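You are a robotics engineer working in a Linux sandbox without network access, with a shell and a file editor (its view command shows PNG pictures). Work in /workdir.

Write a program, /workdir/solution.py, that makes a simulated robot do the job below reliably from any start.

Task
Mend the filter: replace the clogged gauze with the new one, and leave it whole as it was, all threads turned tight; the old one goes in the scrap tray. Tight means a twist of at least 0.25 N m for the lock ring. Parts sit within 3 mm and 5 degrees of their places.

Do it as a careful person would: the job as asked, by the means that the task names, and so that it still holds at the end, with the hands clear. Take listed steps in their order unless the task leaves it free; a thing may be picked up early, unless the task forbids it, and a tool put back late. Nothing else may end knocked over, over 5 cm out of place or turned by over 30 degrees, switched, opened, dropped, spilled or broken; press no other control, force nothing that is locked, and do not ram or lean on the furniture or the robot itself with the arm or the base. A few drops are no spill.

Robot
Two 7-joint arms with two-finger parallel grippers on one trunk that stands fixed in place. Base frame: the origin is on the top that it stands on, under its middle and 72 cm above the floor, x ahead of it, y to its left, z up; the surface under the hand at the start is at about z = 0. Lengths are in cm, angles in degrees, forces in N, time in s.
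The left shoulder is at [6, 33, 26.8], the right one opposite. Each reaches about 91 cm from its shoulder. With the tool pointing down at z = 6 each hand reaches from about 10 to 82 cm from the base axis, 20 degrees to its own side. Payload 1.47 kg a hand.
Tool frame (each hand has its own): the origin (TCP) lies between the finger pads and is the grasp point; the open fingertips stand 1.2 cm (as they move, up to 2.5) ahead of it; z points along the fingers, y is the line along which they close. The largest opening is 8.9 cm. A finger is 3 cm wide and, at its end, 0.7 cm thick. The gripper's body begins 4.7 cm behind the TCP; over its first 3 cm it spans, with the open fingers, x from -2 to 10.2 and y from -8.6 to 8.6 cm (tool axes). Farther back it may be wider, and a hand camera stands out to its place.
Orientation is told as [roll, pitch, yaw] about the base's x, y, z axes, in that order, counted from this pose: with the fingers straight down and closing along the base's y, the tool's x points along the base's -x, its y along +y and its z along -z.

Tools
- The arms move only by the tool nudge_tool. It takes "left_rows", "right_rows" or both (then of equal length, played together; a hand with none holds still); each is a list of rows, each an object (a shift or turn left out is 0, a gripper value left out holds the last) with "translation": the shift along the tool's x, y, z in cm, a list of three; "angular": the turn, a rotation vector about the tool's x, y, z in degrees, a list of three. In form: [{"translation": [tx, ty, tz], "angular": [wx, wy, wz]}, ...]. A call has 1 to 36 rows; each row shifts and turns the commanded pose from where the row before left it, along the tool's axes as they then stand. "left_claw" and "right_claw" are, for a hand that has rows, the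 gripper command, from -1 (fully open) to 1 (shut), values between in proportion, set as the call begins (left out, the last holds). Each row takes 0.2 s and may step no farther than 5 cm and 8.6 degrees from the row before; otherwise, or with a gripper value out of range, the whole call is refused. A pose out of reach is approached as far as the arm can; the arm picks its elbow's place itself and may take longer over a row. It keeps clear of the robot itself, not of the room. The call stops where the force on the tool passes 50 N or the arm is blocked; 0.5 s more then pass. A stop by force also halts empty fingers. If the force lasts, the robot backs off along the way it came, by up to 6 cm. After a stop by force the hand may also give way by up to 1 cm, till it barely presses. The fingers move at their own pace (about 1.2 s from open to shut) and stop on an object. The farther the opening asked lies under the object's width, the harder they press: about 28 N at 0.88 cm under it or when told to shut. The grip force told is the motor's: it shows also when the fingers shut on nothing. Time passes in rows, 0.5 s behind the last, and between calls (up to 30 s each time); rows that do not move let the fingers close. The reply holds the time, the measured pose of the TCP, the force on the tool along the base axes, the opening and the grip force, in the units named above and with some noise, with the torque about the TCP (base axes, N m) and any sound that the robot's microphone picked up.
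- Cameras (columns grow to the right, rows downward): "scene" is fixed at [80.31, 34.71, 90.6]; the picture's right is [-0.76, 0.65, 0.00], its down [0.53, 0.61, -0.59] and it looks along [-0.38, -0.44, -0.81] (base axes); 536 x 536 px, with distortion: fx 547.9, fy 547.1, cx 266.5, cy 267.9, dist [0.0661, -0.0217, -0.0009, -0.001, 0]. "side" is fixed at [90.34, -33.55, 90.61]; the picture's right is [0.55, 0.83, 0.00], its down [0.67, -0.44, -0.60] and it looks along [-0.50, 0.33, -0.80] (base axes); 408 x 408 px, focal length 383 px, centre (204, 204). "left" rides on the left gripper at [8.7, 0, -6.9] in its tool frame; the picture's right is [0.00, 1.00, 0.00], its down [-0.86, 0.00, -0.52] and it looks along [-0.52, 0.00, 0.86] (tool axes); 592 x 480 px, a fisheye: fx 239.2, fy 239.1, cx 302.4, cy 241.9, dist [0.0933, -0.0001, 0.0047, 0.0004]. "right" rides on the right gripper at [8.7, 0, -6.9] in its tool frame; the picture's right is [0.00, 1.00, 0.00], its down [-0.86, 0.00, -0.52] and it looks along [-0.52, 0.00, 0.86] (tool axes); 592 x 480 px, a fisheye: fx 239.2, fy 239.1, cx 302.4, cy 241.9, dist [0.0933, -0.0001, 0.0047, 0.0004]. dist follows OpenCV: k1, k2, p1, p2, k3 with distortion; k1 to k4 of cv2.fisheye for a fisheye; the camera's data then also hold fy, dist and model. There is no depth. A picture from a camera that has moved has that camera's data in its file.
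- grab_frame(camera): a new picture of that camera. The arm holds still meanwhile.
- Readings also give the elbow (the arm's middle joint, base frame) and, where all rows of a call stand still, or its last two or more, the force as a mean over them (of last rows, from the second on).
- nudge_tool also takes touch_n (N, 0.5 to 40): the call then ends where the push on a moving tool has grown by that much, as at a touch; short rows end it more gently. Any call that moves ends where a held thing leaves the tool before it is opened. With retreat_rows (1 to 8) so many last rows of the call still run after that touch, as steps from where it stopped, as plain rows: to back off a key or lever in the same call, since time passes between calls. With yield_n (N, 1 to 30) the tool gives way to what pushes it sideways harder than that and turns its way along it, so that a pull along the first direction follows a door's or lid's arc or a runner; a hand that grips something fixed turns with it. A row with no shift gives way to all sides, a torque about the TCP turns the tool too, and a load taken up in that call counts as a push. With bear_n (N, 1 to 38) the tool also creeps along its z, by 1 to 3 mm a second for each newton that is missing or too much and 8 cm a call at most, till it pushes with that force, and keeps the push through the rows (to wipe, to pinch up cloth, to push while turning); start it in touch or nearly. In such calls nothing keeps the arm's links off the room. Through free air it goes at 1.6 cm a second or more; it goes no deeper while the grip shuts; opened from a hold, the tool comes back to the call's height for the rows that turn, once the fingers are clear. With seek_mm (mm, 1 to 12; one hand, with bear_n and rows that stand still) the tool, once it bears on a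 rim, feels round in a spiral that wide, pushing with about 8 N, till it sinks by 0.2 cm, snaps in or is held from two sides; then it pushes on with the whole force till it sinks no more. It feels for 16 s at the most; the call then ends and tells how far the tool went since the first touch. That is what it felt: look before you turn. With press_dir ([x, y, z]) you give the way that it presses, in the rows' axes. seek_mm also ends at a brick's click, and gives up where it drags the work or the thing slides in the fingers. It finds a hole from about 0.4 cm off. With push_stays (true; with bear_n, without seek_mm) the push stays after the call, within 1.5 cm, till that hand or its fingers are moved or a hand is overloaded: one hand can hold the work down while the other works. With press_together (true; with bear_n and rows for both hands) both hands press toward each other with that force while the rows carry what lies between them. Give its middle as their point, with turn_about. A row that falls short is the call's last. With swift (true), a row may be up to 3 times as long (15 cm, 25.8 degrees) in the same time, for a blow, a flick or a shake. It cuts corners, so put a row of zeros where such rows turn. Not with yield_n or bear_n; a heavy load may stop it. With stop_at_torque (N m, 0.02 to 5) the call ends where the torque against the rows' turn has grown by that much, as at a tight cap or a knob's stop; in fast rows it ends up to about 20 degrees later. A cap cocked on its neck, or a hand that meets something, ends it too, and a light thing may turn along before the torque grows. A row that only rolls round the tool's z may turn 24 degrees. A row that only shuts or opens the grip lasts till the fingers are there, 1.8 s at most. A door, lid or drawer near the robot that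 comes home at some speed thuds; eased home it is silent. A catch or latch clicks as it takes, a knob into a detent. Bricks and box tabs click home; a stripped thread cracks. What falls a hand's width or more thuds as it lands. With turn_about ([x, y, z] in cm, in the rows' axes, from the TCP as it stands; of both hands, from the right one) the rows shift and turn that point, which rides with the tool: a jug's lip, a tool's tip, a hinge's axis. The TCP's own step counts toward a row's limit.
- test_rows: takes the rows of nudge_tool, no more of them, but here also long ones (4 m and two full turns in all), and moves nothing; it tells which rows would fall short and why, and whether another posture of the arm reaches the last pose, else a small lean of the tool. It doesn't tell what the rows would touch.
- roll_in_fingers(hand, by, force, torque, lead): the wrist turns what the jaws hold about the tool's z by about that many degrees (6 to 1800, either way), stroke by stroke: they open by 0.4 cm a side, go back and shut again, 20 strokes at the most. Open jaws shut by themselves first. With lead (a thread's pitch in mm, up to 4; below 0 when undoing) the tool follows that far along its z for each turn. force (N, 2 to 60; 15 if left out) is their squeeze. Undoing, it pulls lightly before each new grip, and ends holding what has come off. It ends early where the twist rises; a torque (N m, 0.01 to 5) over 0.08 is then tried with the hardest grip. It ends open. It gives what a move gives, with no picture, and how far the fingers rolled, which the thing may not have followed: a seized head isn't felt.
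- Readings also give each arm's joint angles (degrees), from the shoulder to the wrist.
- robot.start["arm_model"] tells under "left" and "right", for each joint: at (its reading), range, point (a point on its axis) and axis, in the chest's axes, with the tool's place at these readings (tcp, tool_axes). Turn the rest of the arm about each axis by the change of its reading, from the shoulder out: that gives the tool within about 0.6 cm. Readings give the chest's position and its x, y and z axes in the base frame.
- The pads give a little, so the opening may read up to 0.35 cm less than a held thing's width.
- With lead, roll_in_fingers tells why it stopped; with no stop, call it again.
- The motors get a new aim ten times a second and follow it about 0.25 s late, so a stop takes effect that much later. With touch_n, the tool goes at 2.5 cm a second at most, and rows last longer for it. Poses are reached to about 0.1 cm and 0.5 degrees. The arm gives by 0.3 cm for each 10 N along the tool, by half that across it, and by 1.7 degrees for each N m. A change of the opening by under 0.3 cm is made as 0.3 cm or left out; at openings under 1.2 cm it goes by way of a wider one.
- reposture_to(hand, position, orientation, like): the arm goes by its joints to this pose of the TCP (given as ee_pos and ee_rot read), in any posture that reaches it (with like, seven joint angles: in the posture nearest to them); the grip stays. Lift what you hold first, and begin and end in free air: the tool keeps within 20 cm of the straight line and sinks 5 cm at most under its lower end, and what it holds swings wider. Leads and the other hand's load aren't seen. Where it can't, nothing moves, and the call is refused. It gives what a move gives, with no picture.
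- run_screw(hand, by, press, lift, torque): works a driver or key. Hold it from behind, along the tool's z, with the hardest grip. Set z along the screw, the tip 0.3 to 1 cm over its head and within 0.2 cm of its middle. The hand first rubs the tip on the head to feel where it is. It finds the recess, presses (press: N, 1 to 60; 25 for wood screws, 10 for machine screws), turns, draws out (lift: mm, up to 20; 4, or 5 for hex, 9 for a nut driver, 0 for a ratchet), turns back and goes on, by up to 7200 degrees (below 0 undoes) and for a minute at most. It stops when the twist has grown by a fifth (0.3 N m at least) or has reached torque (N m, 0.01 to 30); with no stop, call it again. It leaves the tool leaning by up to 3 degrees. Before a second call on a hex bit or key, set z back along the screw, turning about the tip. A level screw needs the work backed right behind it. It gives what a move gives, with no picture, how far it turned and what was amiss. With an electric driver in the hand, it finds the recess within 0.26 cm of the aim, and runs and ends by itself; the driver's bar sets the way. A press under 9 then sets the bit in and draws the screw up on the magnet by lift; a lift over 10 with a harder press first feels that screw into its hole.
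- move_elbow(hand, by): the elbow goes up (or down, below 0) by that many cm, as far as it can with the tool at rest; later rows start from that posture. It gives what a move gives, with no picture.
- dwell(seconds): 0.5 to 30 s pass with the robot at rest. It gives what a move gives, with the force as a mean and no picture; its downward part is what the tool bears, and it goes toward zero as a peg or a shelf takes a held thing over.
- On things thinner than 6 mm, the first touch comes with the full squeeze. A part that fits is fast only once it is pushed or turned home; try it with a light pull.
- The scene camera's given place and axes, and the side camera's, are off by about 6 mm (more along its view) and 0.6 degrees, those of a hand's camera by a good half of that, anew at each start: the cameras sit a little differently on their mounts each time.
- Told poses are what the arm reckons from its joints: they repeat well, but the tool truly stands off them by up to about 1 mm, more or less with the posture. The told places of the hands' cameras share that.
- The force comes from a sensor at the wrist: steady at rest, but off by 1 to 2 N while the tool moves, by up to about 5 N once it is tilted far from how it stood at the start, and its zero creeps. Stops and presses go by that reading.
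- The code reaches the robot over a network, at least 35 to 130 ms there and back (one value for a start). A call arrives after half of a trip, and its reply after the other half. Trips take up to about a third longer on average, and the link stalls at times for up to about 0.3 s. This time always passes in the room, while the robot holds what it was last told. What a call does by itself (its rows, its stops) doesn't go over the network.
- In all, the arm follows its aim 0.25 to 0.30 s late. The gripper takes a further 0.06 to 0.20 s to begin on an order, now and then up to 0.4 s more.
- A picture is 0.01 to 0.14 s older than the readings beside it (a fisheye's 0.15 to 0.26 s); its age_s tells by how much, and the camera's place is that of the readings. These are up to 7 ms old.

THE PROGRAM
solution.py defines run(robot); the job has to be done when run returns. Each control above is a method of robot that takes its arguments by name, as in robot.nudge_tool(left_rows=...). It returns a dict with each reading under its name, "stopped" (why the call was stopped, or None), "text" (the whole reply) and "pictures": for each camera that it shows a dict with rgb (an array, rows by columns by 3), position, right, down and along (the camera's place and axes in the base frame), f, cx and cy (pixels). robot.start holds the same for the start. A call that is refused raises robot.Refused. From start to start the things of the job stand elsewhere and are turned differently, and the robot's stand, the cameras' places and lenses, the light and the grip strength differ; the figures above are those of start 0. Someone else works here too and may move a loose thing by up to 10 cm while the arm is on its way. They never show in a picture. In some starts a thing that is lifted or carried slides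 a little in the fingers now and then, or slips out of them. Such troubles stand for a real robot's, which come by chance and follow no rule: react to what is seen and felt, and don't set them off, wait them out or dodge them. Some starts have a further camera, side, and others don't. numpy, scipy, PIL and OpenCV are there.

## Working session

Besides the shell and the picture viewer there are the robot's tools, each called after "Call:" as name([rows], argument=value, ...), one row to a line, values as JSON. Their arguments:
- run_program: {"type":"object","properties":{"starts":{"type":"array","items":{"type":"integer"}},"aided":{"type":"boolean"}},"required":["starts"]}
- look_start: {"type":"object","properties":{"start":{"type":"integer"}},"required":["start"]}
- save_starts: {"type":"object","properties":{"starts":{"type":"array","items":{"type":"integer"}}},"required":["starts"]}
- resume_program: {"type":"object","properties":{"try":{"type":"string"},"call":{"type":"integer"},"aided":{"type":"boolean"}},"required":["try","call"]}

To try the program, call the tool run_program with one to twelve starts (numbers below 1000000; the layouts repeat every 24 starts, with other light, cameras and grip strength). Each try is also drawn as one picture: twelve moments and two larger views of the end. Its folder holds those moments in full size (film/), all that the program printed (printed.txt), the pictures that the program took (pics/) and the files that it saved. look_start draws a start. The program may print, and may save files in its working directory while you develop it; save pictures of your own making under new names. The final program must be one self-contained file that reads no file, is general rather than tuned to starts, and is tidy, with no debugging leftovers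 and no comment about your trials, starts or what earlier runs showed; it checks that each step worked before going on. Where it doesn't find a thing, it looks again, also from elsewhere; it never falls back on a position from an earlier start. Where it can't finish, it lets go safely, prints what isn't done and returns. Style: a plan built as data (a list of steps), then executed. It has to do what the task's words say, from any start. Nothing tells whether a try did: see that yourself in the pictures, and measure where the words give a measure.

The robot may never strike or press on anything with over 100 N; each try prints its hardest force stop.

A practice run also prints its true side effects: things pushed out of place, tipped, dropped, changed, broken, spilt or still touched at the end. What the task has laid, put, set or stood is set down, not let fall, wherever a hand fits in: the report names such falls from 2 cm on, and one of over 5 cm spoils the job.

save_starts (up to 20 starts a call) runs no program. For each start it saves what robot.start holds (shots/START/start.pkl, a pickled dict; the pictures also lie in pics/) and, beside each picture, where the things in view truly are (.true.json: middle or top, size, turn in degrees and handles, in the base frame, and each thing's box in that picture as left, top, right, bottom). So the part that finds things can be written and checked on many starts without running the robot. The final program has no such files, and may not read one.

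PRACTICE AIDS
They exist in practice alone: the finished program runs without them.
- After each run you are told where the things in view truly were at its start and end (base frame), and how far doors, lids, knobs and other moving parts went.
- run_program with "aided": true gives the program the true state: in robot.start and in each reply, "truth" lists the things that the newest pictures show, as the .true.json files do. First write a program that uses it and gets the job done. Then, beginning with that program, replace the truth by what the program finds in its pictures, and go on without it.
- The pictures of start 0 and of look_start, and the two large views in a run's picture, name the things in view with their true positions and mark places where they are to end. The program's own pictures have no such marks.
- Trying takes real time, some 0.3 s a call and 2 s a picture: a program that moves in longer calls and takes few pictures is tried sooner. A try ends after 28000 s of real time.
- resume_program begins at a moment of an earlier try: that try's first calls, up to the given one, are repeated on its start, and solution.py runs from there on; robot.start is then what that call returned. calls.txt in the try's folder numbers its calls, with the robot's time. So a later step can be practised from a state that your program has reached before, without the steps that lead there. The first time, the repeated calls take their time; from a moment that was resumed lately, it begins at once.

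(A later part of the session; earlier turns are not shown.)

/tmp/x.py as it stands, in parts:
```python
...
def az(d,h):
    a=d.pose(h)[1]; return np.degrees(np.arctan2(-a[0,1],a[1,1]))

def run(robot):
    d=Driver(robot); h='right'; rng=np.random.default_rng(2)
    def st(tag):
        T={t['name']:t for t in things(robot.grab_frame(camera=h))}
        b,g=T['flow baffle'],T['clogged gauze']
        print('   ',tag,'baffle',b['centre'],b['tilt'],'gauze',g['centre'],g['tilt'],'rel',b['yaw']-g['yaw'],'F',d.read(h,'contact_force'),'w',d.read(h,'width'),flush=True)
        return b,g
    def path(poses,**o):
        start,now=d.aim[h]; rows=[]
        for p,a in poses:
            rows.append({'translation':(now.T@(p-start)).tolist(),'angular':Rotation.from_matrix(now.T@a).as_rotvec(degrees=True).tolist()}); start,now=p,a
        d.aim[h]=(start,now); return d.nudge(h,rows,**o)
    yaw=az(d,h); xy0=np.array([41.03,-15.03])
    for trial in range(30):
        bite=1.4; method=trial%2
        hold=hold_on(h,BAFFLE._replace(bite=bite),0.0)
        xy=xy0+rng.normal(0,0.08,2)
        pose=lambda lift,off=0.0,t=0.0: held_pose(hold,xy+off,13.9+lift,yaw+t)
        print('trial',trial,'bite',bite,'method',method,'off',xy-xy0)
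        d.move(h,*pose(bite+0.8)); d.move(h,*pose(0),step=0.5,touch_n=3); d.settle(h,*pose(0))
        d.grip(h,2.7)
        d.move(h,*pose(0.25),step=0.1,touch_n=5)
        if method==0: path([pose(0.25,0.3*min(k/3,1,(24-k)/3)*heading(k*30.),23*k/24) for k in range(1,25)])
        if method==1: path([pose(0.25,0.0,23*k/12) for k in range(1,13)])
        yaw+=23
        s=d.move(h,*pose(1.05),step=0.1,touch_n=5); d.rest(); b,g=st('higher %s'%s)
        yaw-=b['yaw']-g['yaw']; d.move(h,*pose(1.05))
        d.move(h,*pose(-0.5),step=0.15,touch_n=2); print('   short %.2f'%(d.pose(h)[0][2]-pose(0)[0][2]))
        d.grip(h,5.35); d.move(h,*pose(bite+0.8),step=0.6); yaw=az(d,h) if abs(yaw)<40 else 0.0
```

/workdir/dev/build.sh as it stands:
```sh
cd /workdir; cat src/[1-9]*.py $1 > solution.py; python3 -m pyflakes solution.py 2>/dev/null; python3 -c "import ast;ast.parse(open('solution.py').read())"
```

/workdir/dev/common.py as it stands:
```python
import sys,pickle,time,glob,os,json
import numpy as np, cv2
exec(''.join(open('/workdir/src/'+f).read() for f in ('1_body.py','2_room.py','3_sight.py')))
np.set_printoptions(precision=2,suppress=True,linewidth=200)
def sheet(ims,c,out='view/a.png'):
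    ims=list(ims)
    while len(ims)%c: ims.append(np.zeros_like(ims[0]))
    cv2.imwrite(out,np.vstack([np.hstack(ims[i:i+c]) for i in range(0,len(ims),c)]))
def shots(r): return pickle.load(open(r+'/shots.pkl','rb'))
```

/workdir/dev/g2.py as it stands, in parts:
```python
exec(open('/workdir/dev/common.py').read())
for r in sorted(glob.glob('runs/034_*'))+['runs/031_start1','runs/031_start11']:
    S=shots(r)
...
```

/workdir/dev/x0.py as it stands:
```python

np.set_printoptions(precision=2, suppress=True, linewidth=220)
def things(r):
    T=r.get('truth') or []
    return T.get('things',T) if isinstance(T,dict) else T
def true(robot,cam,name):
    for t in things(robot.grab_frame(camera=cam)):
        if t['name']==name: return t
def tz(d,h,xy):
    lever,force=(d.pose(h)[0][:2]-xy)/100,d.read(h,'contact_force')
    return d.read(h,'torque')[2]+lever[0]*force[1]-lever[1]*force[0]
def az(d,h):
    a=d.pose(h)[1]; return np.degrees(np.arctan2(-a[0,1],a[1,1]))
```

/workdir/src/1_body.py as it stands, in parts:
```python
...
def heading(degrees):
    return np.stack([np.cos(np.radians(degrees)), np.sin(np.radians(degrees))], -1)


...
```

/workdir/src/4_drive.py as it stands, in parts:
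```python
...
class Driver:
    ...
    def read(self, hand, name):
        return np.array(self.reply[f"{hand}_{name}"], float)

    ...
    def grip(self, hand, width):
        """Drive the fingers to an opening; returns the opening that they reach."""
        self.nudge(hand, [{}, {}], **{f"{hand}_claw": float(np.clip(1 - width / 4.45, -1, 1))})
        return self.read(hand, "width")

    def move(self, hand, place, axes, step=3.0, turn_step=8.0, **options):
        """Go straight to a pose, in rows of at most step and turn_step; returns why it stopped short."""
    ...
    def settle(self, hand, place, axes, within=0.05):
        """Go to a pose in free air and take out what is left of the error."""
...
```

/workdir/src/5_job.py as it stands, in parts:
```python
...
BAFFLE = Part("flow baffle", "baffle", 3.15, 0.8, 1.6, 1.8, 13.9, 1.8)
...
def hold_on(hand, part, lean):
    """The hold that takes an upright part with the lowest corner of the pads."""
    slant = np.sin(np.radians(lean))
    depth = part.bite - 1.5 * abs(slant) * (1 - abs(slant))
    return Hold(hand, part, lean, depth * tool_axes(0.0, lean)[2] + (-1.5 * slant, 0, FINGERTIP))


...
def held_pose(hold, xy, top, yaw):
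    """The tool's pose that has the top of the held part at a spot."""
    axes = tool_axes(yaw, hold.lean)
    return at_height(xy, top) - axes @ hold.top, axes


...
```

Call:
resume_program(try="runs/034_start24", call=180, aided=true)

```text
start 24: the program ran to its end; ended at 1058 s after 468 calls; force stops 0; side effects: none; picture: runs/037_start24/film.png
truly, at the start (base frame, cm): gauze middle [50.5, -20.4, 2.9], turned -143.0 degrees; filter canister middle [41.0, -15.0, 11.3], turned 90.0 degrees; magnet rod middle [41.0, -15.0, 13.9], turned 90.0 degrees; lock ring middle [41.0, -15.0, 7.3], turned 90.0 degrees; scrap top [45.6, 16.0, 0.4], turned 111.0 degrees; leaflet middle [20.0, 4.4, 13.3], turned 100.0 degrees; magnet stand middle [37.0, -39.0, 1.5], turned 90.0 degrees; scrap tray middle [45.6, 16.0, 1.3], turned 111.0 degrees
truly, at the end (base frame, cm): gauze middle [50.5, -20.4, 2.9], turned -143.0 degrees; flow baffle middle [41.0, -15.1, 13.0], turned -170.0 degrees; filter canister middle [49.0, -34.0, 3.9], turned 7.0 degrees; magnet rod middle [37.1, -39.1, 3.6], turned -61.0 degrees; lock ring middle [48.9, -34.0, 1.2], turned 38.0 degrees; clogged gauze middle [41.0, -15.1, 9.9], turned -170.0 degrees; scrap top [45.6, 16.0, 0.4], turned 111.0 degrees; magnet stand middle [37.1, -39.0, 1.5], turned 90.0 degrees; leaflet middle [20.0, 4.4, 13.3], turned 100.0 degrees; scrap tray middle [45.6, 16.0, 1.3], turned 111.0 degrees
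 w 3.15
   short 0.67
trial 15 bite 1.4 method 1 off [0.07 0.01]
    higher None baffle [40.9, -15.1, 14.1] 0 gauze [41.0, -15.1, 10.8] 0 rel 1.0 F [-0.3  0.3 -0.9] w 3.15
   short 0.14
trial 16 bite 1.4 method 0 off [0.09 0.06]
    higher None baffle [41.1, -15.2, 14.1] 1 gauze [41.0, -15.0, 9.9] 0 rel 18.0 F [ 0.  -0.1  0. ] w 3.15
   short 0.56
trial 17 bite 1.4 method 1 off [0.02 0.02]
    higher None baffle [41.1, -15.0, 14.1] 0 gauze [41.1, -15.0, 9.9] 0 rel 23.0 F [-0.3  0.  -0.3] w 3.15
   short 0.02
trial 18 bite 1.4 method 0 off [-0.01  0.07]
    higher None baffle [41.1, -15.0, 14.0] 0 gauze [41.1, -15.0, 9.9] 0 rel 15.0 F [-0.1  0.5  0. ] w 3.15
   short 0.05
trial 19 bite 1.4 method 1 off [-0.09 -0.03]
    higher None baffle [41.1, -15.1, 14.1] 0 gauze [41.1, -15.0, 9.9] 0 rel 25.0 F [-0.3  0.  -0.5] w 3.15
   short 0.64
trial 20 bite 1.4 method 0 off [0.02 0.14]
    higher None baffle [41.0, -15.1, 14.0] 1 gauze [41.0, -15.0, 9.9] 0 rel 14.0 F [-0.2  0.  -0.7] w 3.15
   short 0.00
trial 21 bite 1.4 method 1 off [-0.06 -0.09]
    higher None baffle [41.0, -15.1, 14.0] 1 gauze [41.0, -15.1, 10.7] 1 rel 0.0 F [-0.2  0.2 -0.2] w 3.15
   short 0.20
trial 22 bite 1.4 method 0 off [-0.05  0.08]
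    higher None baffle [41.1, -15.0, 14.1] 0 gauze [41.0, -15.0, 9.9] 0 rel 16.0 F [-0.4 -0.1 -0.5] w 3.11
   short 0.54
trial 23 bite 1.4 method 1 off [-0.02  0.11]
    higher None baffle [41.0, -15.1, 14.1] 1 gauze [41.0, -15.0, 9.9] 0 rel 24.0 F [-0.6  0.2 -0.3] w 3.11
   short -0.02
trial 24 bite 1.4 method 0 off [-0.15  0.09]
    higher None baffle [41.1, -15.0, 14.1] 0 gauze [41.0, -15.1, 9.9] 0 rel 16.0 F [-0.6 -0.1 -0.3] w 3.11
   short 0.57
trial 25 bite 1.4 method 1 off [ 0.08 -0.11]
    higher None baffle [41.0, -15.4, 14.0] 1 gauze [41.0, -15.2, 10.7] 2 rel 2.0 F [-0.1  0.4 -0.5] w 3.11
   short 0.00
trial 26 bite 1.4 method 0 off [0.01 0.1 ]
    higher None baffle [41.0, -15.1, 14.1] 0 gauze [41.0, -15.0, 9.9] 0 rel 17.0 F [-0.5  0.1 -0.5] w 3.08
   short 0.21
trial 27 bite 1.4 method 1 off [0.01 0.08]
    higher None baffle [41.1, -15.2, 14.1] 0 gauze [41.0, -15.1, 10.7] 0 rel 1.0 F [-0.5  0.  -0.8] w 3.08
   short 0.00
trial 28 bite 1.4 method 0 off [0.19 0.02]
    higher None baffle [41.0, -15.2, 14.1] 1 gauze [41.0, -15.1, 10.7] 1 rel 22.0 F [-0.3  0.  -0.4] w 3.11
   short 0.32
trial 29 bite 1.4 method 1 off [-0.02 -0.06]
    higher None baffle [41.0, -15.2, 14.0] 1 gauze [41.0, -15.1, 9.9] 0 rel 43.0 F [-0.2  0.1 -0.1] w 3.11
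   short 0.03
```

```bash
cd /workdir; cat $(ls -d runs/* | tail -1)/printed.txt | paste - - - | cut -c1-220
```

```text
trial 0 bite 1.4 method 0 off [ 0.02 -0.04]	    higher None baffle [41.0, -15.2, 14.1] 1 gauze [41.1, -15.1, 9.9] 0 rel 27.0 F [-0.5  0.3 -0.2] w 3.15	   short 0.53
trial 1 bite 1.4 method 1 off [-0.03 -0.2 ]	    higher None baffle [41.0, -15.3, 14.1] 1 gauze [41.0, -15.1, 9.9] 0 rel 23.0 F [ 0.  -0.1  0.3] w 3.15	   short 0.01
trial 2 bite 1.4 method 0 off [0.14 0.09]	    higher None baffle [41.1, -15.1, 14.1] 0 gauze [41.0, -15.1, 10.7] 1 rel 21.0 F [-0.4 -0.2 -0.3] w 3.15	   short 1.07
trial 3 bite 1.4 method 1 off [-0.03  0.06]	    higher None baffle [41.0, -15.0, 14.0] 0 gauze [41.0, -15.1, 9.9] 0 rel 46.0 F [-0.1  0.   0.2] w 3.11	   short 0.03
trial 4 bite 1.4 method 0 off [ 0.02 -0.04]	    higher None baffle [41.0, -15.1, 14.2] 0 gauze [41.1, -15.0, 9.9] 0 rel 26.0 F [-0.3 -0.1  0.3] w 3.11	   short -0.02
trial 5 bite 1.4 method 1 off [ 0.08 -0.02]	    higher None baffle [41.0, -15.1, 14.0] 0 gauze [41.1, -15.0, 9.9] 0 rel 23.0 F [ 0.2  0.2 -0.1] w 3.11	   short -0.02
trial 6 bite 1.4 method 0 off [-0.03 -0.06]	    higher None baffle [40.9, -15.1, 14.1] 1 gauze [41.0, -15.1, 9.9] 0 rel 22.0 F [-0.3  0.2 -0.3] w 3.11	   short 0.01
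trial 7 bite 1.4 method 1 off [ 0.04 -0.01]	    higher None baffle [41.0, -15.1, 14.0] 0 gauze [41.0, -15.1, 10.6] 1 rel 24.0 F [-0.6 -0.1 -0.3] w 3.11	   short 0.30
trial 8 bite 1.4 method 0 off [ 0.04 -0.05]	    higher None baffle [41.0, -15.1, 14.0] 0 gauze [41.0, -15.1, 10.6] 1 rel 45.0 F [-0.7 -0.1 -0.1] w 3.11	   short 0.01
trial 9 bite 1.4 method 1 off [ 0.01 -0.07]	    higher stopped in row 6 (right hand): the force on the tool changed by as much as was asked; the commanded pose now lies on the row's line, as far along as the tool got baf
trial 10 bite 1.4 method 0 off [0.07 0.02]	    higher None baffle [41.1, -15.2, 14.2] 1 gauze [41.0, -15.0, 9.9] 0 rel 15.0 F [-0.1  0.1  0. ] w 3.15	   short 0.55
trial 11 bite 1.4 method 1 off [0.03 0.03]	    higher None baffle [41.1, -15.1, 14.1] 1 gauze [41.0, -15.0, 9.9] 0 rel 3.0 F [-0.9 -0.4 -0.4] w 3.15	   short 0.55
trial 12 bite 1.4 method 0 off [-0.08  0.06]	    higher None baffle [41.2, -15.0, 14.0] 1 gauze [41.0, -15.0, 9.9] 0 rel 18.0 F [-0.2 -0.1 -0.2] w 3.11	   short 0.71
trial 13 bite 1.4 method 1 off [ 0.16 -0.13]	    higher None baffle [40.9, -15.5, 14.1] 3 gauze [41.0, -15.2, 10.7] 4 rel 24.0 F [-0.6 -0.1 -0.4] w 3.18	   short 0.28
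trial 14 bite 1.4 method 0 off [-0.14 -0.12]	    higher None baffle [41.0, -15.3, 14.2] 3 gauze [41.0, -15.0, 9.9] 0 rel 40.0 F [-0.2 -0.3 -0.4] w 3.15	   short 0.67
trial 15 bite 1.4 method 1 off [0.07 0.01]	    higher None baffle [40.9, -15.1, 14.1] 0 gauze [41.0, -15.1, 10.8] 0 rel 1.0 F [-0.3  0.3 -0.9] w 3.15	   short 0.14
trial 16 bite 1.4 method 0 off [0.09 0.06]	    higher None baffle [41.1, -15.2, 14.1] 1 gauze [41.0, -15.0, 9.9] 0 rel 18.0 F [ 0.  -0.1  0. ] w 3.15	   short 0.56
trial 17 bite 1.4 method 1 off [0.02 0.02]	    higher None baffle [41.1, -15.0, 14.1] 0 gauze [41.1, -15.0, 9.9] 0 rel 23.0 F [-0.3  0.  -0.3] w 3.15	   short 0.02
trial 18 bite 1.4 method 0 off [-0.01  0.07]	    higher None baffle [41.1, -15.0, 14.0] 0 gauze [41.1, -15.0, 9.9] 0 rel 15.0 F [-0.1  0.5  0. ] w 3.15	   short 0.05
trial 19 bite 1.4 method 1 off [-0.09 -0.03]	    higher None baffle [41.1, -15.1, 14.1] 0 gauze [41.1, -15.0, 9.9] 0 rel 25.0 F [-0.3  0.  -0.5] w 3.15	   short 0.64
trial 20 bite 1.4 method 0 off [0.02 0.14]	    higher None baffle [41.0, -15.1, 14.0] 1 gauze [41.0, -15.0, 9.9] 0 rel 14.0 F [-0.2  0.  -0.7] w 3.15	   short 0.00
trial 21 bite 1.4 method 1 off [-0.06 -0.09]	    higher None baffle [41.0, -15.1, 14.0] 1 gauze [41.0, -15.1, 10.7] 1 rel 0.0 F [-0.2  0.2 -0.2] w 3.15	   short 0.20
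trial 22 bite 1.4 method 0 off [-0.05  0.08]	    higher None baffle [41.1, -15.0, 14.1] 0 gauze [41.0, -15.0, 9.9] 0 rel 16.0 F [-0.4 -0.1 -0.5] w 3.11	   short 0.54
trial 23 bite 1.4 method 1 off [-0.02  0.11]	    higher None baffle [41.0, -15.1, 14.1] 1 gauze [41.0, -15.0, 9.9] 0 rel 24.0 F [-0.6  0.2 -0.3] w 3.11	   short -0.02
trial 24 bite 1.4 method 0 off [-0.15  0.09]	    higher None baffle [41.1, -15.0, 14.1] 0 gauze [41.0, -15.1, 9.9] 0 rel 16.0 F [-0.6 -0.1 -0.3] w 3.11	   short 0.57
trial 25 bite 1.4 method 1 off [ 0.08 -0.11]	    higher None baffle [41.0, -15.4, 14.0] 1 gauze [41.0, -15.2, 10.7] 2 rel 2.0 F [-0.1  0.4 -0.5] w 3.11	   short 0.00
trial 26 bite 1.4 method 0 off [0.01 0.1 ]	    higher None baffle [41.0, -15.1, 14.1] 0 gauze [41.0, -15.0, 9.9] 0 rel 17.0 F [-0.5  0.1 -0.5] w 3.08	   short 0.21
trial 27 bite 1.4 method 1 off [0.01 0.08]	    higher None baffle [41.1, -15.2, 14.1] 0 gauze [41.0, -15.1, 10.7] 0 rel 1.0 F [-0.5  0.  -0.8] w 3.08	   short 0.00
trial 28 bite 1.4 method 0 off [0.19 0.02]	    higher None baffle [41.0, -15.2, 14.1] 1 gauze [41.0, -15.1, 10.7] 1 rel 22.0 F [-0.3  0.  -0.4] w 3.11	   short 0.32
trial 29 bite 1.4 method 1 off [-0.02 -0.06]	    higher None baffle [41.0, -15.2, 14.0] 1 gauze [41.0, -15.1, 9.9] 0 rel 43.0 F [-0.2  0.1 -0.1] w 3.11	   short 0.03
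```

```bash
cd /workdir; python3 - <<'E'
s=open('dev/x4.py').read()
a=s.index("    for trial in range(30):")
s=s[:a]+'''    for trial in range(26):
        bite=1.4
        hold=hold_on(h,BAFFLE._replace(bite=bite),0.0)
        xy=xy0+rng.normal(0,0.08,2)
        pose=lambda lift,off=0.0,t=0.0: held_pose(hold,xy+off,13.9+lift,yaw+t)
        print('trial',trial,'off',xy-xy0)
        d.move(h,*pose(bite+0.8)); d.move(h,*pose(0),step=0.5,touch_n=3); d.settle(h,*pose(0))
        d.grip(h,2.7)
        s=d.move(h,*pose(0.95),step=0.1,touch_n=5); b,g=st('higher %s'%bool(s))
        for r in (0.35,0.6,0.9):
            if g['centre'][2]<10.05: break
            s=path([pose(0.95,r*min(k/3,1,(18-k)/3)*heading(k*30.)) for k in range(1,19)],touch_n=4); b,g=st('orbit %s %s'%(r,bool(s)))
        yaw-=b['yaw']-g['yaw']; d.move(h,*pose(1.0))
        d.move(h,*pose(-0.5),step=0.15,touch_n=2); print('   short %.2f'%(d.pose(h)[0][2]-pose(0)[0][2]))
        d.grip(h,5.35); d.move(h,*pose(bite+0.8),step=0.6); yaw=az(d,h) if abs(yaw)<40 else 0.0
'''
open('dev/x4.py','w').write(s)
E
cat dev/x0.py dev/x4.py > /tmp/x.py; sh dev/build.sh /tmp/x.py
```

```text
(no output)
```

Call:
resume_program(try="runs/034_start24", call=180, aided=true)

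```text
start 24: the program ran to its end; ended at 791 s after 334 calls; force stops 0; side effects: none; picture: runs/038_start24/film.png
truly, at the start (base frame, cm): gauze middle [50.5, -20.4, 2.9], turned -143.0 degrees; filter canister middle [41.0, -15.0, 11.3], turned 90.0 degrees; magnet rod middle [41.0, -15.0, 13.9], turned 90.0 degrees; lock ring middle [41.0, -15.0, 7.3], turned 90.0 degrees; scrap top [45.6, 16.0, 0.4], turned 111.0 degrees; leaflet middle [20.0, 4.4, 13.3], turned 100.0 degrees; magnet stand middle [37.0, -39.0, 1.5], turned 90.0 degrees; scrap tray middle [45.6, 16.0, 1.3], turned 111.0 degrees
truly, at the end (base frame, cm): gauze middle [50.5, -20.4, 2.9], turned -143.0 degrees; flow baffle middle [41.0, -15.2, 13.0], turned 90.0 degrees; filter canister middle [49.0, -34.0, 3.9], turned 7.0 degrees; magnet rod middle [37.1, -39.1, 3.6], turned -61.0 degrees; lock ring middle [48.9, -34.0, 1.2], turned 38.0 degrees; clogged gauze middle [41.0, -15.1, 9.9], turned 89.0 degrees; scrap top [45.6, 16.0, 0.4], turned 111.0 degrees; magnet stand middle [37.1, -39.0, 1.5], turned 90.0 degrees; leaflet middle [20.0, 4.4, 13.3], turned 100.0 degrees; scrap tray middle [45.6, 16.0, 1.3], turned 111.0 degrees
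41.1, -15.4, 13.8] 4 gauze [41.0, -15.2, 10.4] 3 rel -1.0 F [-1.4  2.   0.1] w 3.11
    orbit 0.6 False baffle [41.1, -15.4, 13.8] 3 gauze [40.9, -15.0, 9.9] 0 rel 1.0 F [-0.4  0.3 -0.4] w 3.11
   short 0.75
trial 15 off [0.07 0.01]
    higher False baffle [41.0, -15.2, 14.6] 18 gauze [40.9, -15.0, 9.9] 0 rel 0.0 F [-0.2 -0.4 -0.3] w 3.25
   short -0.02
trial 16 off [0.09 0.06]
    higher False baffle [40.9, -15.1, 13.9] 0 gauze [40.9, -15.0, 9.9] 0 rel 2.0 F [-0.1  0.2 -0.3] w 3.11
   short 0.03
trial 17 off [0.02 0.02]
    higher False baffle [40.9, -15.1, 14.0] 0 gauze [40.9, -15.0, 9.9] 0 rel 0.0 F [-0.4 -0.1 -0.2] w 3.11
   short 0.00
trial 18 off [-0.01  0.07]
    higher False baffle [40.9, -15.1, 14.0] 0 gauze [40.9, -15.0, 9.9] 0 rel 0.0 F [-0.4 -0.2 -0.2] w 3.11
   short 0.00
trial 19 off [-0.09 -0.03]
    higher False baffle [41.0, -15.1, 14.0] 0 gauze [40.9, -15.0, 9.9] 0 rel 0.0 F [-0.3  0.  -0.4] w 3.11
   short -0.03
trial 20 off [0.02 0.14]
    higher False baffle [41.0, -15.0, 14.0] 0 gauze [40.9, -15.0, 10.7] 1 rel 0.0 F [-0.2  0.3 -0.5] w 3.11
    orbit 0.35 True baffle [41.0, -14.7, 14.0] 2 gauze [41.0, -14.8, 10.7] 1 rel 0.0 F [ 1.4 -1.9 -0.4] w 3.11
    orbit 0.6 True baffle [41.0, -14.3, 14.0] 2 gauze [41.0, -14.6, 10.8] 5 rel -1.0 F [ 0.6 -0.6 -0.1] w 3.11
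    orbit 0.9 True baffle [41.2, -14.4, 14.0] 1 gauze [41.1, -14.7, 10.8] 5 rel 0.0 F [ 0.2 -0.1 -0.2] w 3.11
   short 0.94
trial 21 off [-0.06 -0.09]
    higher False baffle [41.0, -15.1, 14.0] 1 gauze [41.0, -15.0, 9.9] 0 rel 4.0 F [-0.2  0.4 -0.2] w 3.08
   short 0.57
trial 22 off [-0.05  0.08]
    higher False baffle [41.0, -15.0, 14.0] 0 gauze [41.0, -15.0, 9.9] 0 rel -1.0 F [-0.3 -0.2 -0.3] w 3.08
   short -0.03
trial 23 off [-0.02  0.11]
    higher True baffle [41.1, -15.0, 13.8] 0 gauze [41.0, -15.0, 10.2] 1 rel -1.0 F [-0.7  0.1 -0.7] w 3.08
    orbit 0.35 True baffle [41.2, -14.8, 14.0] 0 gauze [41.1, -14.9, 10.4] 1 rel 0.0 F [-0.3 -0.6 -0.6] w 3.08
    orbit 0.6 True baffle [41.3, -14.4, 13.9] 1 gauze [41.1, -14.7, 10.5] 6 rel -1.0 F [-0.4 -0.7 -0.6] w 3.08
    orbit 0.9 True baffle [41.5, -14.3, 13.9] 1 gauze [41.2, -14.6, 10.5] 8 rel -1.0 F [ 0.   0.  -0.4] w 3.08
   short 0.42
trial 24 off [-0.15  0.09]
    higher False baffle [40.9, -14.9, 13.9] 1 gauze [40.9, -15.0, 9.9] 0 rel 4.0 F [ 0.   0.  -0.3] w 3.11
   short 0.01
trial 25 off [ 0.08 -0.11]
    higher False baffle [41.0, -15.2, 13.9] 1 gauze [41.0, -15.1, 9.9] 0 rel 0.0 F [-0.2 -0.1 -0.4] w 3.11
   short 0.03
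```

```bash
cd /workdir; cat $(ls -d runs/* | tail -1)/printed.txt | cut -c1-160
```

```text
trial 0 off [ 0.02 -0.04]
    higher False baffle [41.0, -15.1, 13.9] 0 gauze [41.0, -15.0, 10.4] 1 rel 0.0 F [-0.2  0.5 -0.2] w 3.15
    orbit 0.35 False baffle [40.9, -15.1, 13.9] 2 gauze [41.0, -15.0, 9.9] 0 rel 2.0 F [-0.1  0.   0. ] w 3.15
   short 0.37
trial 1 off [-0.03 -0.2 ]
    higher False baffle [40.9, -15.3, 14.1] 2 gauze [41.0, -15.1, 10.6] 1 rel 0.0 F [ 0.   0.4 -0.6] w 3.15
    orbit 0.35 False baffle [40.9, -15.3, 14.1] 3 gauze [41.0, -15.0, 9.9] 0 rel 0.0 F [-0.2  0.4  0. ] w 3.15
   short 0.73
trial 2 off [0.14 0.09]
    higher False baffle [41.1, -15.0, 13.9] 1 gauze [41.0, -15.0, 9.9] 0 rel -2.0 F [0.  0.4 0.2] w 3.11
   short 0.04
trial 3 off [-0.03  0.06]
    higher False baffle [41.0, -15.1, 14.0] 0 gauze [41.0, -15.0, 9.9] 0 rel 0.0 F [-0.4  0.2 -0.5] w 3.11
   short -0.04
trial 4 off [ 0.02 -0.04]
    higher False baffle [41.1, -15.2, 13.9] 0 gauze [41.0, -15.1, 9.9] 0 rel -1.0 F [-0.6 -0.3  0.1] w 3.11
   short 0.58
trial 5 off [ 0.08 -0.02]
    higher False baffle [41.1, -15.1, 13.9] 0 gauze [41.1, -15.0, 9.9] 0 rel -2.0 F [-0.7  0.   0. ] w 3.11
   short 0.01
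trial 6 off [-0.03 -0.06]
    higher False baffle [41.1, -15.1, 13.9] 0 gauze [41.1, -15.0, 9.9] 0 rel 0.0 F [-0.1 -0.1 -0.1] w 3.11
   short 0.01
trial 7 off [ 0.04 -0.01]
    higher False baffle [41.1, -15.0, 13.9] 0 gauze [41.0, -15.1, 10.4] 1 rel 1.0 F [-0.6  0.  -0.6] w 3.11
    orbit 0.35 False baffle [41.1, -15.0, 13.9] 0 gauze [41.0, -15.1, 9.9] 0 rel 2.0 F [-0.4  0.1  0. ] w 3.11
   short 0.18
trial 8 off [ 0.04 -0.05]
    higher False baffle [41.1, -15.1, 13.9] 1 gauze [41.0, -15.1, 10.4] 0 rel 0.0 F [0.  0.3 0. ] w 3.11
    orbit 0.35 False baffle [41.1, -15.2, 13.9] 1 gauze [41.0, -15.0, 9.9] 0 rel -2.0 F [ 0.2  0.  -0.2] w 3.11
   short 0.71
trial 9 off [ 0.01 -0.07]
    higher False baffle [41.0, -15.1, 13.9] 1 gauze [41.0, -15.0, 9.9] 0 rel -6.0 F [-0.5  0.  -0.4] w 3.11
   short -0.01
trial 10 off [0.07 0.02]
    higher False baffle [41.0, -15.0, 13.9] 0 gauze [41.0, -15.0, 9.9] 0 rel 0.0 F [ 0.  -0.1 -0.5] w 3.11
   short -0.01
trial 11 off [0.03 0.03]
    higher False baffle [40.9, -15.1, 14.0] 0 gauze [41.0, -15.0, 9.9] 0 rel 1.0 F [-0.3  0.1 -0.1] w 3.11
   short 0.56
trial 12 off [-0.08  0.06]
    higher False baffle [41.1, -15.0, 13.9] 1 gauze [41.0, -15.0, 9.9] 0 rel -4.0 F [-0.5  0.  -0.5] w 3.11
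   short 0.01
trial 13 off [ 0.16 -0.13]
    higher False baffle [41.1, -15.2, 13.8] 1 gauze [41.1, -15.1, 10.3] 1 rel 1.0 F [-0.4 -0.3 -0.6] w 3.11
    orbit 0.35 False baffle [41.2, -15.2, 13.8] 1 gauze [41.0, -15.0, 9.9] 0 rel -5.0 F [0.  0.  0.2] w 3.11
   short 0.71
trial 14 off [-0.14 -0.12]
    higher False baffle [41.1, -15.1, 13.9] 0 gauze [41.1, -15.1, 10.4] 1 rel -1.0 F [-0.5  0.  -0.4] w 3.11
    orbit 0.35 True baffle [41.1, -15.4, 13.8] 4 gauze [41.0, -15.2, 10.4] 3 rel -1.0 F [-1.4  2.   0.1] w 3.11
    orbit 0.6 False baffle [41.1, -15.4, 13.8] 3 gauze [40.9, -15.0, 9.9] 0 rel 1.0 F [-0.4  0.3 -0.4] w 3.11
   short 0.75
trial 15 off [0.07 0.01]
    higher False baffle [41.0, -15.2, 14.6] 18 gauze [40.9, -15.0, 9.9] 0 rel 0.0 F [-0.2 -0.4 -0.3] w 3.25
   short -0.02
trial 16 off [0.09 0.06]
    higher False baffle [40.9, -15.1, 13.9] 0 gauze [40.9, -15.0, 9.9] 0 rel 2.0 F [-0.1  0.2 -0.3] w 3.11
   short 0.03
trial 17 off [0.02 0.02]
    higher False baffle [40.9, -15.1, 14.0] 0 gauze [40.9, -15.0, 9.9] 0 rel 0.0 F [-0.4 -0.1 -0.2] w 3.11
   short 0.00
trial 18 off [-0.01  0.07]
    higher False baffle [40.9, -15.1, 14.0] 0 gauze [40.9, -15.0, 9.9] 0 rel 0.0 F [-0.4 -0.2 -0.2] w 3.11
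   short 0.00
trial 19 off [-0.09 -0.03]
    higher False baffle [41.0, -15.1, 14.0] 0 gauze [40.9, -15.0, 9.9] 0 rel 0.0 F [-0.3  0.  -0.4] w 3.11
   short -0.03
trial 20 off [0.02 0.14]
    higher False baffle [41.0, -15.0, 14.0] 0 gauze [40.9, -15.0, 10.7] 1 rel 0.0 F [-0.2  0.3 -0.5] w 3.11
    orbit 0.35 True baffle [41.0, -14.7, 14.0] 2 gauze [41.0, -14.8, 10.7] 1 rel 0.0 F [ 1.4 -1.9 -0.4] w 3.11
    orbit 0.6 True baffle [41.0, -14.3, 14.0] 2 gauze [41.0, -14.6, 10.8] 5 rel -1.0 F [ 0.6 -0.6 -0.1] w 3.11
    orbit 0.9 True baffle [41.2, -14.4, 14.0] 1 gauze [41.1, -14.7, 10.8] 5 rel 0.0 F [ 0.2 -0.1 -0.2] w 3.11
   short 0.94
trial 21 off [-0.06 -0.09]
    higher False baffle [41.0, -15.1, 14.0] 1 gauze [41.0, -15.0, 9.9] 0 rel 4.0 F [-0.2  0.4 -0.2] w 3.08
   short 0.57
trial 22 off [-0.05  0.08]
    higher False baffle [41.0, -15.0, 14.0] 0 gauze [41.0, -15.0, 9.9] 0 rel -1.0 F [-0.3 -0.2 -0.3] w 3.08
   short -0.03
trial 23 off [-0.02  0.11]
    higher True baffle [41.1, -15.0, 13.8] 0 gauze [41.0, -15.0, 10.2] 1 rel -1.0 F [-0.7  0.1 -0.7] w 3.08
    orbit 0.35 True baffle [41.2, -14.8, 14.0] 0 gauze [41.1, -14.9, 10.4] 1 rel 0.0 F [-0.3 -0.6 -0.6] w 3.08
    orbit 0.6 True baffle [41.3, -14.4, 13.9] 1 gauze [41.1, -14.7, 10.5] 6 rel -1.0 F [-0.4 -0.7 -0.6] w 3.08
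    orbit 0.9 True baffle [41.5, -14.3, 13.9] 1 gauze [41.2, -14.6, 10.5] 8 rel -1.0 F [ 0.   0.  -0.4] w 3.08
   short 0.42
trial 24 off [-0.15  0.09]
    higher False baffle [40.9, -14.9, 13.9] 1 gauze [40.9, -15.0, 9.9] 0 rel 4.0 F [ 0.   0.  -0.3] w 3.11
   short 0.01
trial 25 off [ 0.08 -0.11]
    higher False baffle [41.0, -15.2, 13.9] 1 gauze [41.0, -15.1, 9.9] 0 rel 0.0 F [-0.2 -0.1 -0.4] w 3.11
   short 0.03
```

```bash
cd /workdir; for r in runs/034* runs/031*; do echo == $r; grep -E "hold .* magnet rod|inhand magnet|put magnet|measure (stand|filter) (stand|canister|knob)|took" $r/log.txt | awk '/hold .* magnet rod/{on=1;n=0} on{print} /measure.*knob/{n++; if(n>=2)on=0}' | sed -E 's/expected.*error/error/; s/found.*score/score/; s/slack.*//; s/width.*//; s/t[0-9]+ //; s/put magnet rod //' | awk '/short/{printf "%s; ", $NF; next}{print}' | cut -c1-200 | paste -sd' ' | sed 's/  */ /g; s/ #[0-9]* hold/\n hold/g' ; done
```

```text
== runs/034_start24
#54 hold right magnet rod 0.0 took right option -150.0 #58 measure filter knob error [0.09 0.01] score 0.39 #69 inhand magnet rod lean 0.0 off [-0.1 0.02 0.03] tilt 0 took right option 60.0 #73 inhand magnet rod lean 0.0 off [0.04 0.05 0.01] tilt 1 #73 measure stand stand error [ 0.1 -0.08] score 0.51 0.0; took right option 60.0 #83 measure stand knob error [ 0.16 -0.1 ] score 0.46
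== runs/034_start26
#57 hold right magnet rod 0.0 took right option -150.0 #61 measure filter knob error [-0.07 -0.03] score 0.42 #72 inhand magnet rod lean 0.0 off [0.05 0.02 0.01] tilt 1 took right option 60.0 #76 inhand magnet rod lean 0.0 off [ 0.14 -0.08 0.01] tilt 1 #76 measure stand stand error [-0.14 0.02] score 0.51 -0.01; took right option 60.0 #86 measure stand knob error [-0.14 0.02] score 0.47
 hold right magnet rod 0.0 took right option 45.0 #417 measure stand knob error [-0.16 0.02] score 0.48 #428 inhand magnet rod lean 0.0 off [-0.03 -0.06 -0.07] tilt 0 took right option 60.0 #433 inhand magnet rod lean 0.0 off [-0.03 -0.14 -0.07] tilt 1 #433 measure filter canister error [-0.23 -0.05] score 0.45 1.07; 0.7; -0.01; took right option 60.0 #457 measure filter knob error [-0.19 -0.03] score 0.42
== runs/034_start27
#61 hold right magnet rod -25.0 took right option -150.0 #65 measure filter knob error [-0.23 -0.03] score 0.43 #76 inhand magnet rod lean -25.0 off [ 0.22 0. -0.08] tilt 0 took right option 150.0 #80 inhand magnet rod lean -25.0 off [ 0.2 -0.01 -0.12] tilt 0 #80 measure stand stand error [-0.26 0.1 ] score 0.50 0.0; took right option 150.0 #92 measure stand knob error [-0.2 0.18] score 0.37
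 hold right magnet rod -25.0 took right option 150.0 #468 measure stand knob error [-0.12 0.14] score 0.37 #481 inhand magnet rod lean -25.0 off [ 0.23 0.04 -0.1 ] tilt 1 took right option -150.0 #487 inhand magnet rod lean -25.0 off [ 0.22 0. -0.08] tilt 1 #487 measure filter canister error [-0.17 0.03] score 0.46 4.19; 4.27; 4.24; 4.15; 4.18; 4.11; 4.11; 4.23; 4.44; 4.29; 4.31; 4.38; 4.38; 4.38; 4.31; 4.21; 4.3; 4.27; 4.36; 4.43; 4.4; 4.4; 4.42; 4.4; 4.39; 4.38; 4.34; 4.36; 4.39; 4.29; 4.38; took right opti #667 inhand magnet rod lean -25.0 off [ 0.05 0.03 -0.07] tilt 3 #667 measure stand stand error [-0.26 0.14] score 0.51 2.47; 2.44; 2.47; 2.48; 2.48; 2.48; 2.44; -0.02; took right option 150.0 #721 measure stand knob error [-0.24 0.18] score 0.38
 hold right magnet rod -25.0 took right option 150.0 #725 measure stand knob error [-0.2 0.12] score 0.36 #736 inhand magnet rod lean -25.0 off [ 0.19 -0.03 -0.14] tilt 1 took right option -150.0 #741 inhand magnet rod lean -25.0 off [ 0.21 -0.04 -0.15] tilt 0 #741 measure filter canister error [-0.19 0.01] score 0.46 4.1; 4.17; 4.27; 4.26; 4.2; -0.04; took right option -150.0 #785 measure filter knob error [-0.21 -0.05] score 0.43
== runs/034_start28
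#75 hold right magnet rod 0.0 took right option 45.0 #79 measure filter knob error [0.27 0.1 ] score 0.43 #92 inhand magnet rod lean 0.0 off [ 0.2 0.02 -0.09] tilt 0 took right option 45.0 #97 inhand magnet rod lean 0.0 off [ 0.17 0.07 -0.09] tilt 1 #97 measure stand stand error [0.22 0.08] score 0.49 -0.1; took right option 45.0 #109 measure stand knob error [0.18 0.1 ] score 0.48
 hold right magnet rod 0.0 took right option 45.0 #799 measure stand knob error [0.18 0.1 ] score 0.47 #810 inhand magnet rod lean 0.0 off [0.32 0.02 0.03] tilt 0 took right option 45.0 #815 inhand magnet rod lean 0.0 off [ 0.23 0.01 -0.01] tilt 0 #815 measure filter canister error [0.15 0.06] score 0.48 0.0; took right option 45.0 #833 measure filter knob error [0.25 0.02] score 0.41
== runs/034_start29
#57 hold right magnet rod 0.0 took right option -30.0 #61 measure filter knob error [ 0.07 -0.09] score 0.41 #72 inhand magnet rod lean 0.0 off [0.06 0.03 0.04] tilt 0 took right option -60.0 #76 inhand magnet rod lean 0.0 off [ 0.06 -0.05 0.03] tilt 0 #76 measure stand stand error [ 0.06 -0.08] score 0.50 0.03; took right option -60.0 #94 measure stand knob error [ 0. -0.08] score 0.45
 hold left magnet rod 0.0 took left option 0.0 #683 measure stand knob error [-0.02 0.08] score 0.47 #698 inhand magnet rod lean 0.0 off [-0.03 -0.03 -0.01] tilt 0 took left option 45.0 #702 inhand magnet rod lean 0.0 off [ 0.04 -0. 0. ] tilt 0 #702 measure filter canister error [-0.09 0.09] score 0.42 0.04; took left option 45.0 #714 measure filter knob error [-0.01 -0.03] score 0.43
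== runs/034_start31
#64 hold left magnet rod 0.0 took left option 45.0 #75 measure filter knob error [0.15 0.06] score 0.39 #88 inhand magnet rod lean 0.0 off [0.21 0.03 0.05] tilt 1 took left option 45.0 #92 inhand magnet rod lean 0.0 off [ 0.24 -0. -0.01] tilt 0 #92 measure stand stand error [0.14 0.22] score 0.45 0.01; took left option 45.0 #104 measure stand knob error [0.18 0.18] score 0.42
 hold left magnet rod 0.0 took left option -60.0 #498 measure stand knob error [0.16 0.02] score 0.44 #509 inhand magnet rod lean 0.0 off [ 0.1 -0.06 -0.04] tilt 0 took left option 45.0 #513 inhand magnet rod lean 0.0 off [ 0.11 -0.07 0.02] tilt 0 #513 measure filter canister error [0.07 0.14] score 0.40 0.01; took left option 45.0 #523 measure filter knob error [0.15 0.08] score 0.41
== runs/034_start33
#56 hold right magnet rod 0.0 took right option -150.0 #60 measure filter knob error [0.06 0.03] score 0.41 #71 inhand magnet rod lean 0.0 off [-0.03 0.01 -0.01] tilt 0 took right option 60.0 #76 inhand magnet rod lean 0.0 off [-0.08 -0.03 0.03] tilt 0 #76 measure stand stand error [0.02 0.14] score 0.51 2.5; 2.5; 2.5; 2.47; 2.46; -0.01; took right option 60.0 #128 measure stand knob error [0.08 0.18] score 0.47
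 hold right magnet rod 0.0 took right option 60.0 #476 measure stand knob error [0.08 0.18] score 0.48 #489 inhand magnet rod lean 0.0 off [ 0.11 0.06 -0.02] tilt 0 took right option 60.0 #493 inhand magnet rod lean 0.0 off [ 0.11 -0. -0.06] tilt 0 #493 measure filter canister error [0.02 0.19] score 0.44 -0.04; took right option 60.0 #503 measure filter knob error [0.06 0.17] score 0.41
== runs/034_start36
#66 hold right magnet rod 0.0 took right option 60.0 #70 measure filter knob error [ 0.11 -0.07] score 0.38 #81 inhand magnet rod lean 0.0 off [ 0.03 0.02 -0.07] tilt 0 took right option -60.0 #85 inhand magnet rod lean 0.0 off [-0.03 0.02 -0.09] tilt 0 #85 measure stand stand error [ 0.08 -0.08] score 0.48 -0.05; took right option -60.0 #97 measure stand knob error [ 0.12 -0.04] score 0.45
== runs/034_start38
#110 hold right magnet rod 0.0 took right option 45.0 #114 measure filter knob error [ 0.12 -0.04] score 0.36 #125 inhand magnet rod lean 0.0 off [0.01 0.01 0.02] tilt 1 took right option 60.0 #130 inhand magnet rod lean 0.0 off [-0.01 0. 0.05] tilt 1 #130 measure stand stand error [ 0.06 -0.02] score 0.50 0.05; took right option 60.0 #148 measure stand knob error [0.08 0. ] score 0.43
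== runs/034_start39
#59 hold right magnet rod 0.0 took right option -30.0 #63 measure filter knob error [0.06 0.17] score 0.38 #76 inhand magnet rod lean 0.0 off [ 0.03 0. -0.03] tilt 0 took right option -150.0 #80 inhand magnet rod lean 0.0 off [-0.01 0.03 -0.01] tilt 0 #80 measure stand stand error [0.02 0.14] score 0.51 -0.03; took right option -150.0 #90 measure stand knob error [0. 0.14] score 0.42
== runs/034_start41
#62 hold left magnet rod 55.0 took left option 0.0 #72 measure filter knob error [0.17 0. ] score 0.38 #83 inhand magnet rod lean 55.0 off [0.07 0.01 0.12] tilt 1 took left option 45.0 #87 inhand magnet rod lean 55.0 off [-0.03 -0.04 0.14] tilt 0 #87 measure stand stand error [0.12 0.02] score 0.45 1.62; 1.98; 1.54; 1.63; 1.8; 1.88; 1.61; 1.33; -0.38; took left option 45.0 #163 measure stand knob error [0.08 0.06] score 0.35
== runs/034_start45
#66 hold right magnet rod 0.0 took right option 45.0 #70 measure filter knob error [-0.03 0.05] score 0.42 #89 inhand magnet rod lean 0.0 off [-0.01 0.04 0.45] tilt 0 took right option 75.0 #94 inhand magnet rod lean 0.0 off [-0.05 -0.01 0.51] tilt 0 #94 measure stand stand error [-0.12 0.08] score 0.54 0.45; 0.44; 0.45; 0.44; 0.46; 0.44; 0.42; 0.44; 0.44; 0.42; 0.42; 0.43; 0.42; 0.41; 0.43; 0.42; 0.41; 0.42; 0.4; 0.41; 0.41; 0.4; 0.4; 0.4; 0.41; 0.38; took right option 75.0 #264 measure stand knob error [-0.06 0.08] score 0.45
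 hold right magnet rod 0.0 took right option 75.0 #697 measure stand knob error [-0.08 0.08] score 0.45 #708 inhand magnet rod lean 0.0 off [ 0.04 -0.02 -0.03] tilt 2 took right option 45.0 #714 inhand magnet rod lean 0.0 off [ 0.01 -0.06 -0.02] tilt 2 #714 measure filter canister error [-0.11 -0.05] score 0.46 0.06; took right option 45.0 #724 measure filter knob error [-0.07 0.01] score 0.43
== runs/031_start1
#60 hold right magnet rod 0.0 took right option 45.0 #64 measure filter knob error [-0.18 -0.1 ] score 0.40 #77 inhand magnet rod lean 0.0 off [-0.13 0.01 -0.04] tilt 0 took right option -60.0 #81 inhand magnet rod lean 0.0 off [-0.09 0.01 -0.09] tilt 0 #81 measure stand stand error [-0.16 -0.06] score 0.49 -0.05; took right option -60.0 #91 measure stand knob error [-0.22 0. ] score 0.44
 hold left magnet rod 0.0 took left option 120.0 #780 measure stand knob error [-0.02 0.06] score 0.48 #791 inhand magnet rod lean 0.0 off [-0.06 0.02 -0.06] tilt 0 took left option 45.0 #795 inhand magnet rod lean 0.0 off [-0.02 0.03 0.01] tilt 0 #795 measure filter canister error [ 0.08 -0.02] score 0.43 0.01; took left option 45.0 #807 measure filter knob error [0.02 0.04] score 0.39
== runs/031_start11
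#55 hold right magnet rod 0.0 took right option -150.0 #59 measure filter knob error [ 0.18 -0.12] score 0.40 #70 inhand magnet rod lean 0.0 off [-0.1 -0.03 0. ] tilt 0 took right option 75.0 #73 inhand magnet rod lean 0.0 off [-0.14 0. 0.01] tilt 0 #73 measure stand stand error [0.12 0.08] score 0.51 2.47; 2.49; 2.47; 2.46; -0.03; took right option 75.0 #103 measure stand knob error [0.18 0. ] score 0.48
 hold right magnet rod 0.0 took right option 60.0 #566 measure stand knob error [ 0.2 -0.02] score 0.47 #579 inhand magnet rod lean 0.0 off [0.15 0. 0.04] tilt 2 took right option 60.0 #583 inhand magnet rod lean 0.0 off [ 0.09 0.08 -0.02] tilt 1 #583 measure filter canister error [0.1 0. ] score 0.47 0.03; took right option 60.0 #599 measure filter knob error [0.26 0.06] score 0.40
```

```bash
cd /workdir; cat > dev/g3.py <<'E'
exec(open('/workdir/dev/common.py').read())
ims=[]; name=sys.argv[1]
for r in sorted(glob.glob('runs/034_*')):
    S=shots(r)
    for s in S:
        if s.get('hold') and s['hold'][1][0]==name and s['kind']=='measure':
            im=cv2.imdecode(s['pic']['jpg'],1)[...,::-1]
            im=cv2.resize(np.ascontiguousarray(im[170:370,232:372]),None,fx=1.6,fy=1.6,interpolation=cv2.INTER_CUBIC); cv2.putText(im,r[-2:]+' %d'%s['n'],(5,20),0,0.7,(0,0,255),2); ims.append(im)
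sheet(ims[:21],7)
E
python3 dev/g3.py "magnet rod"
```

```text
(no output)
```

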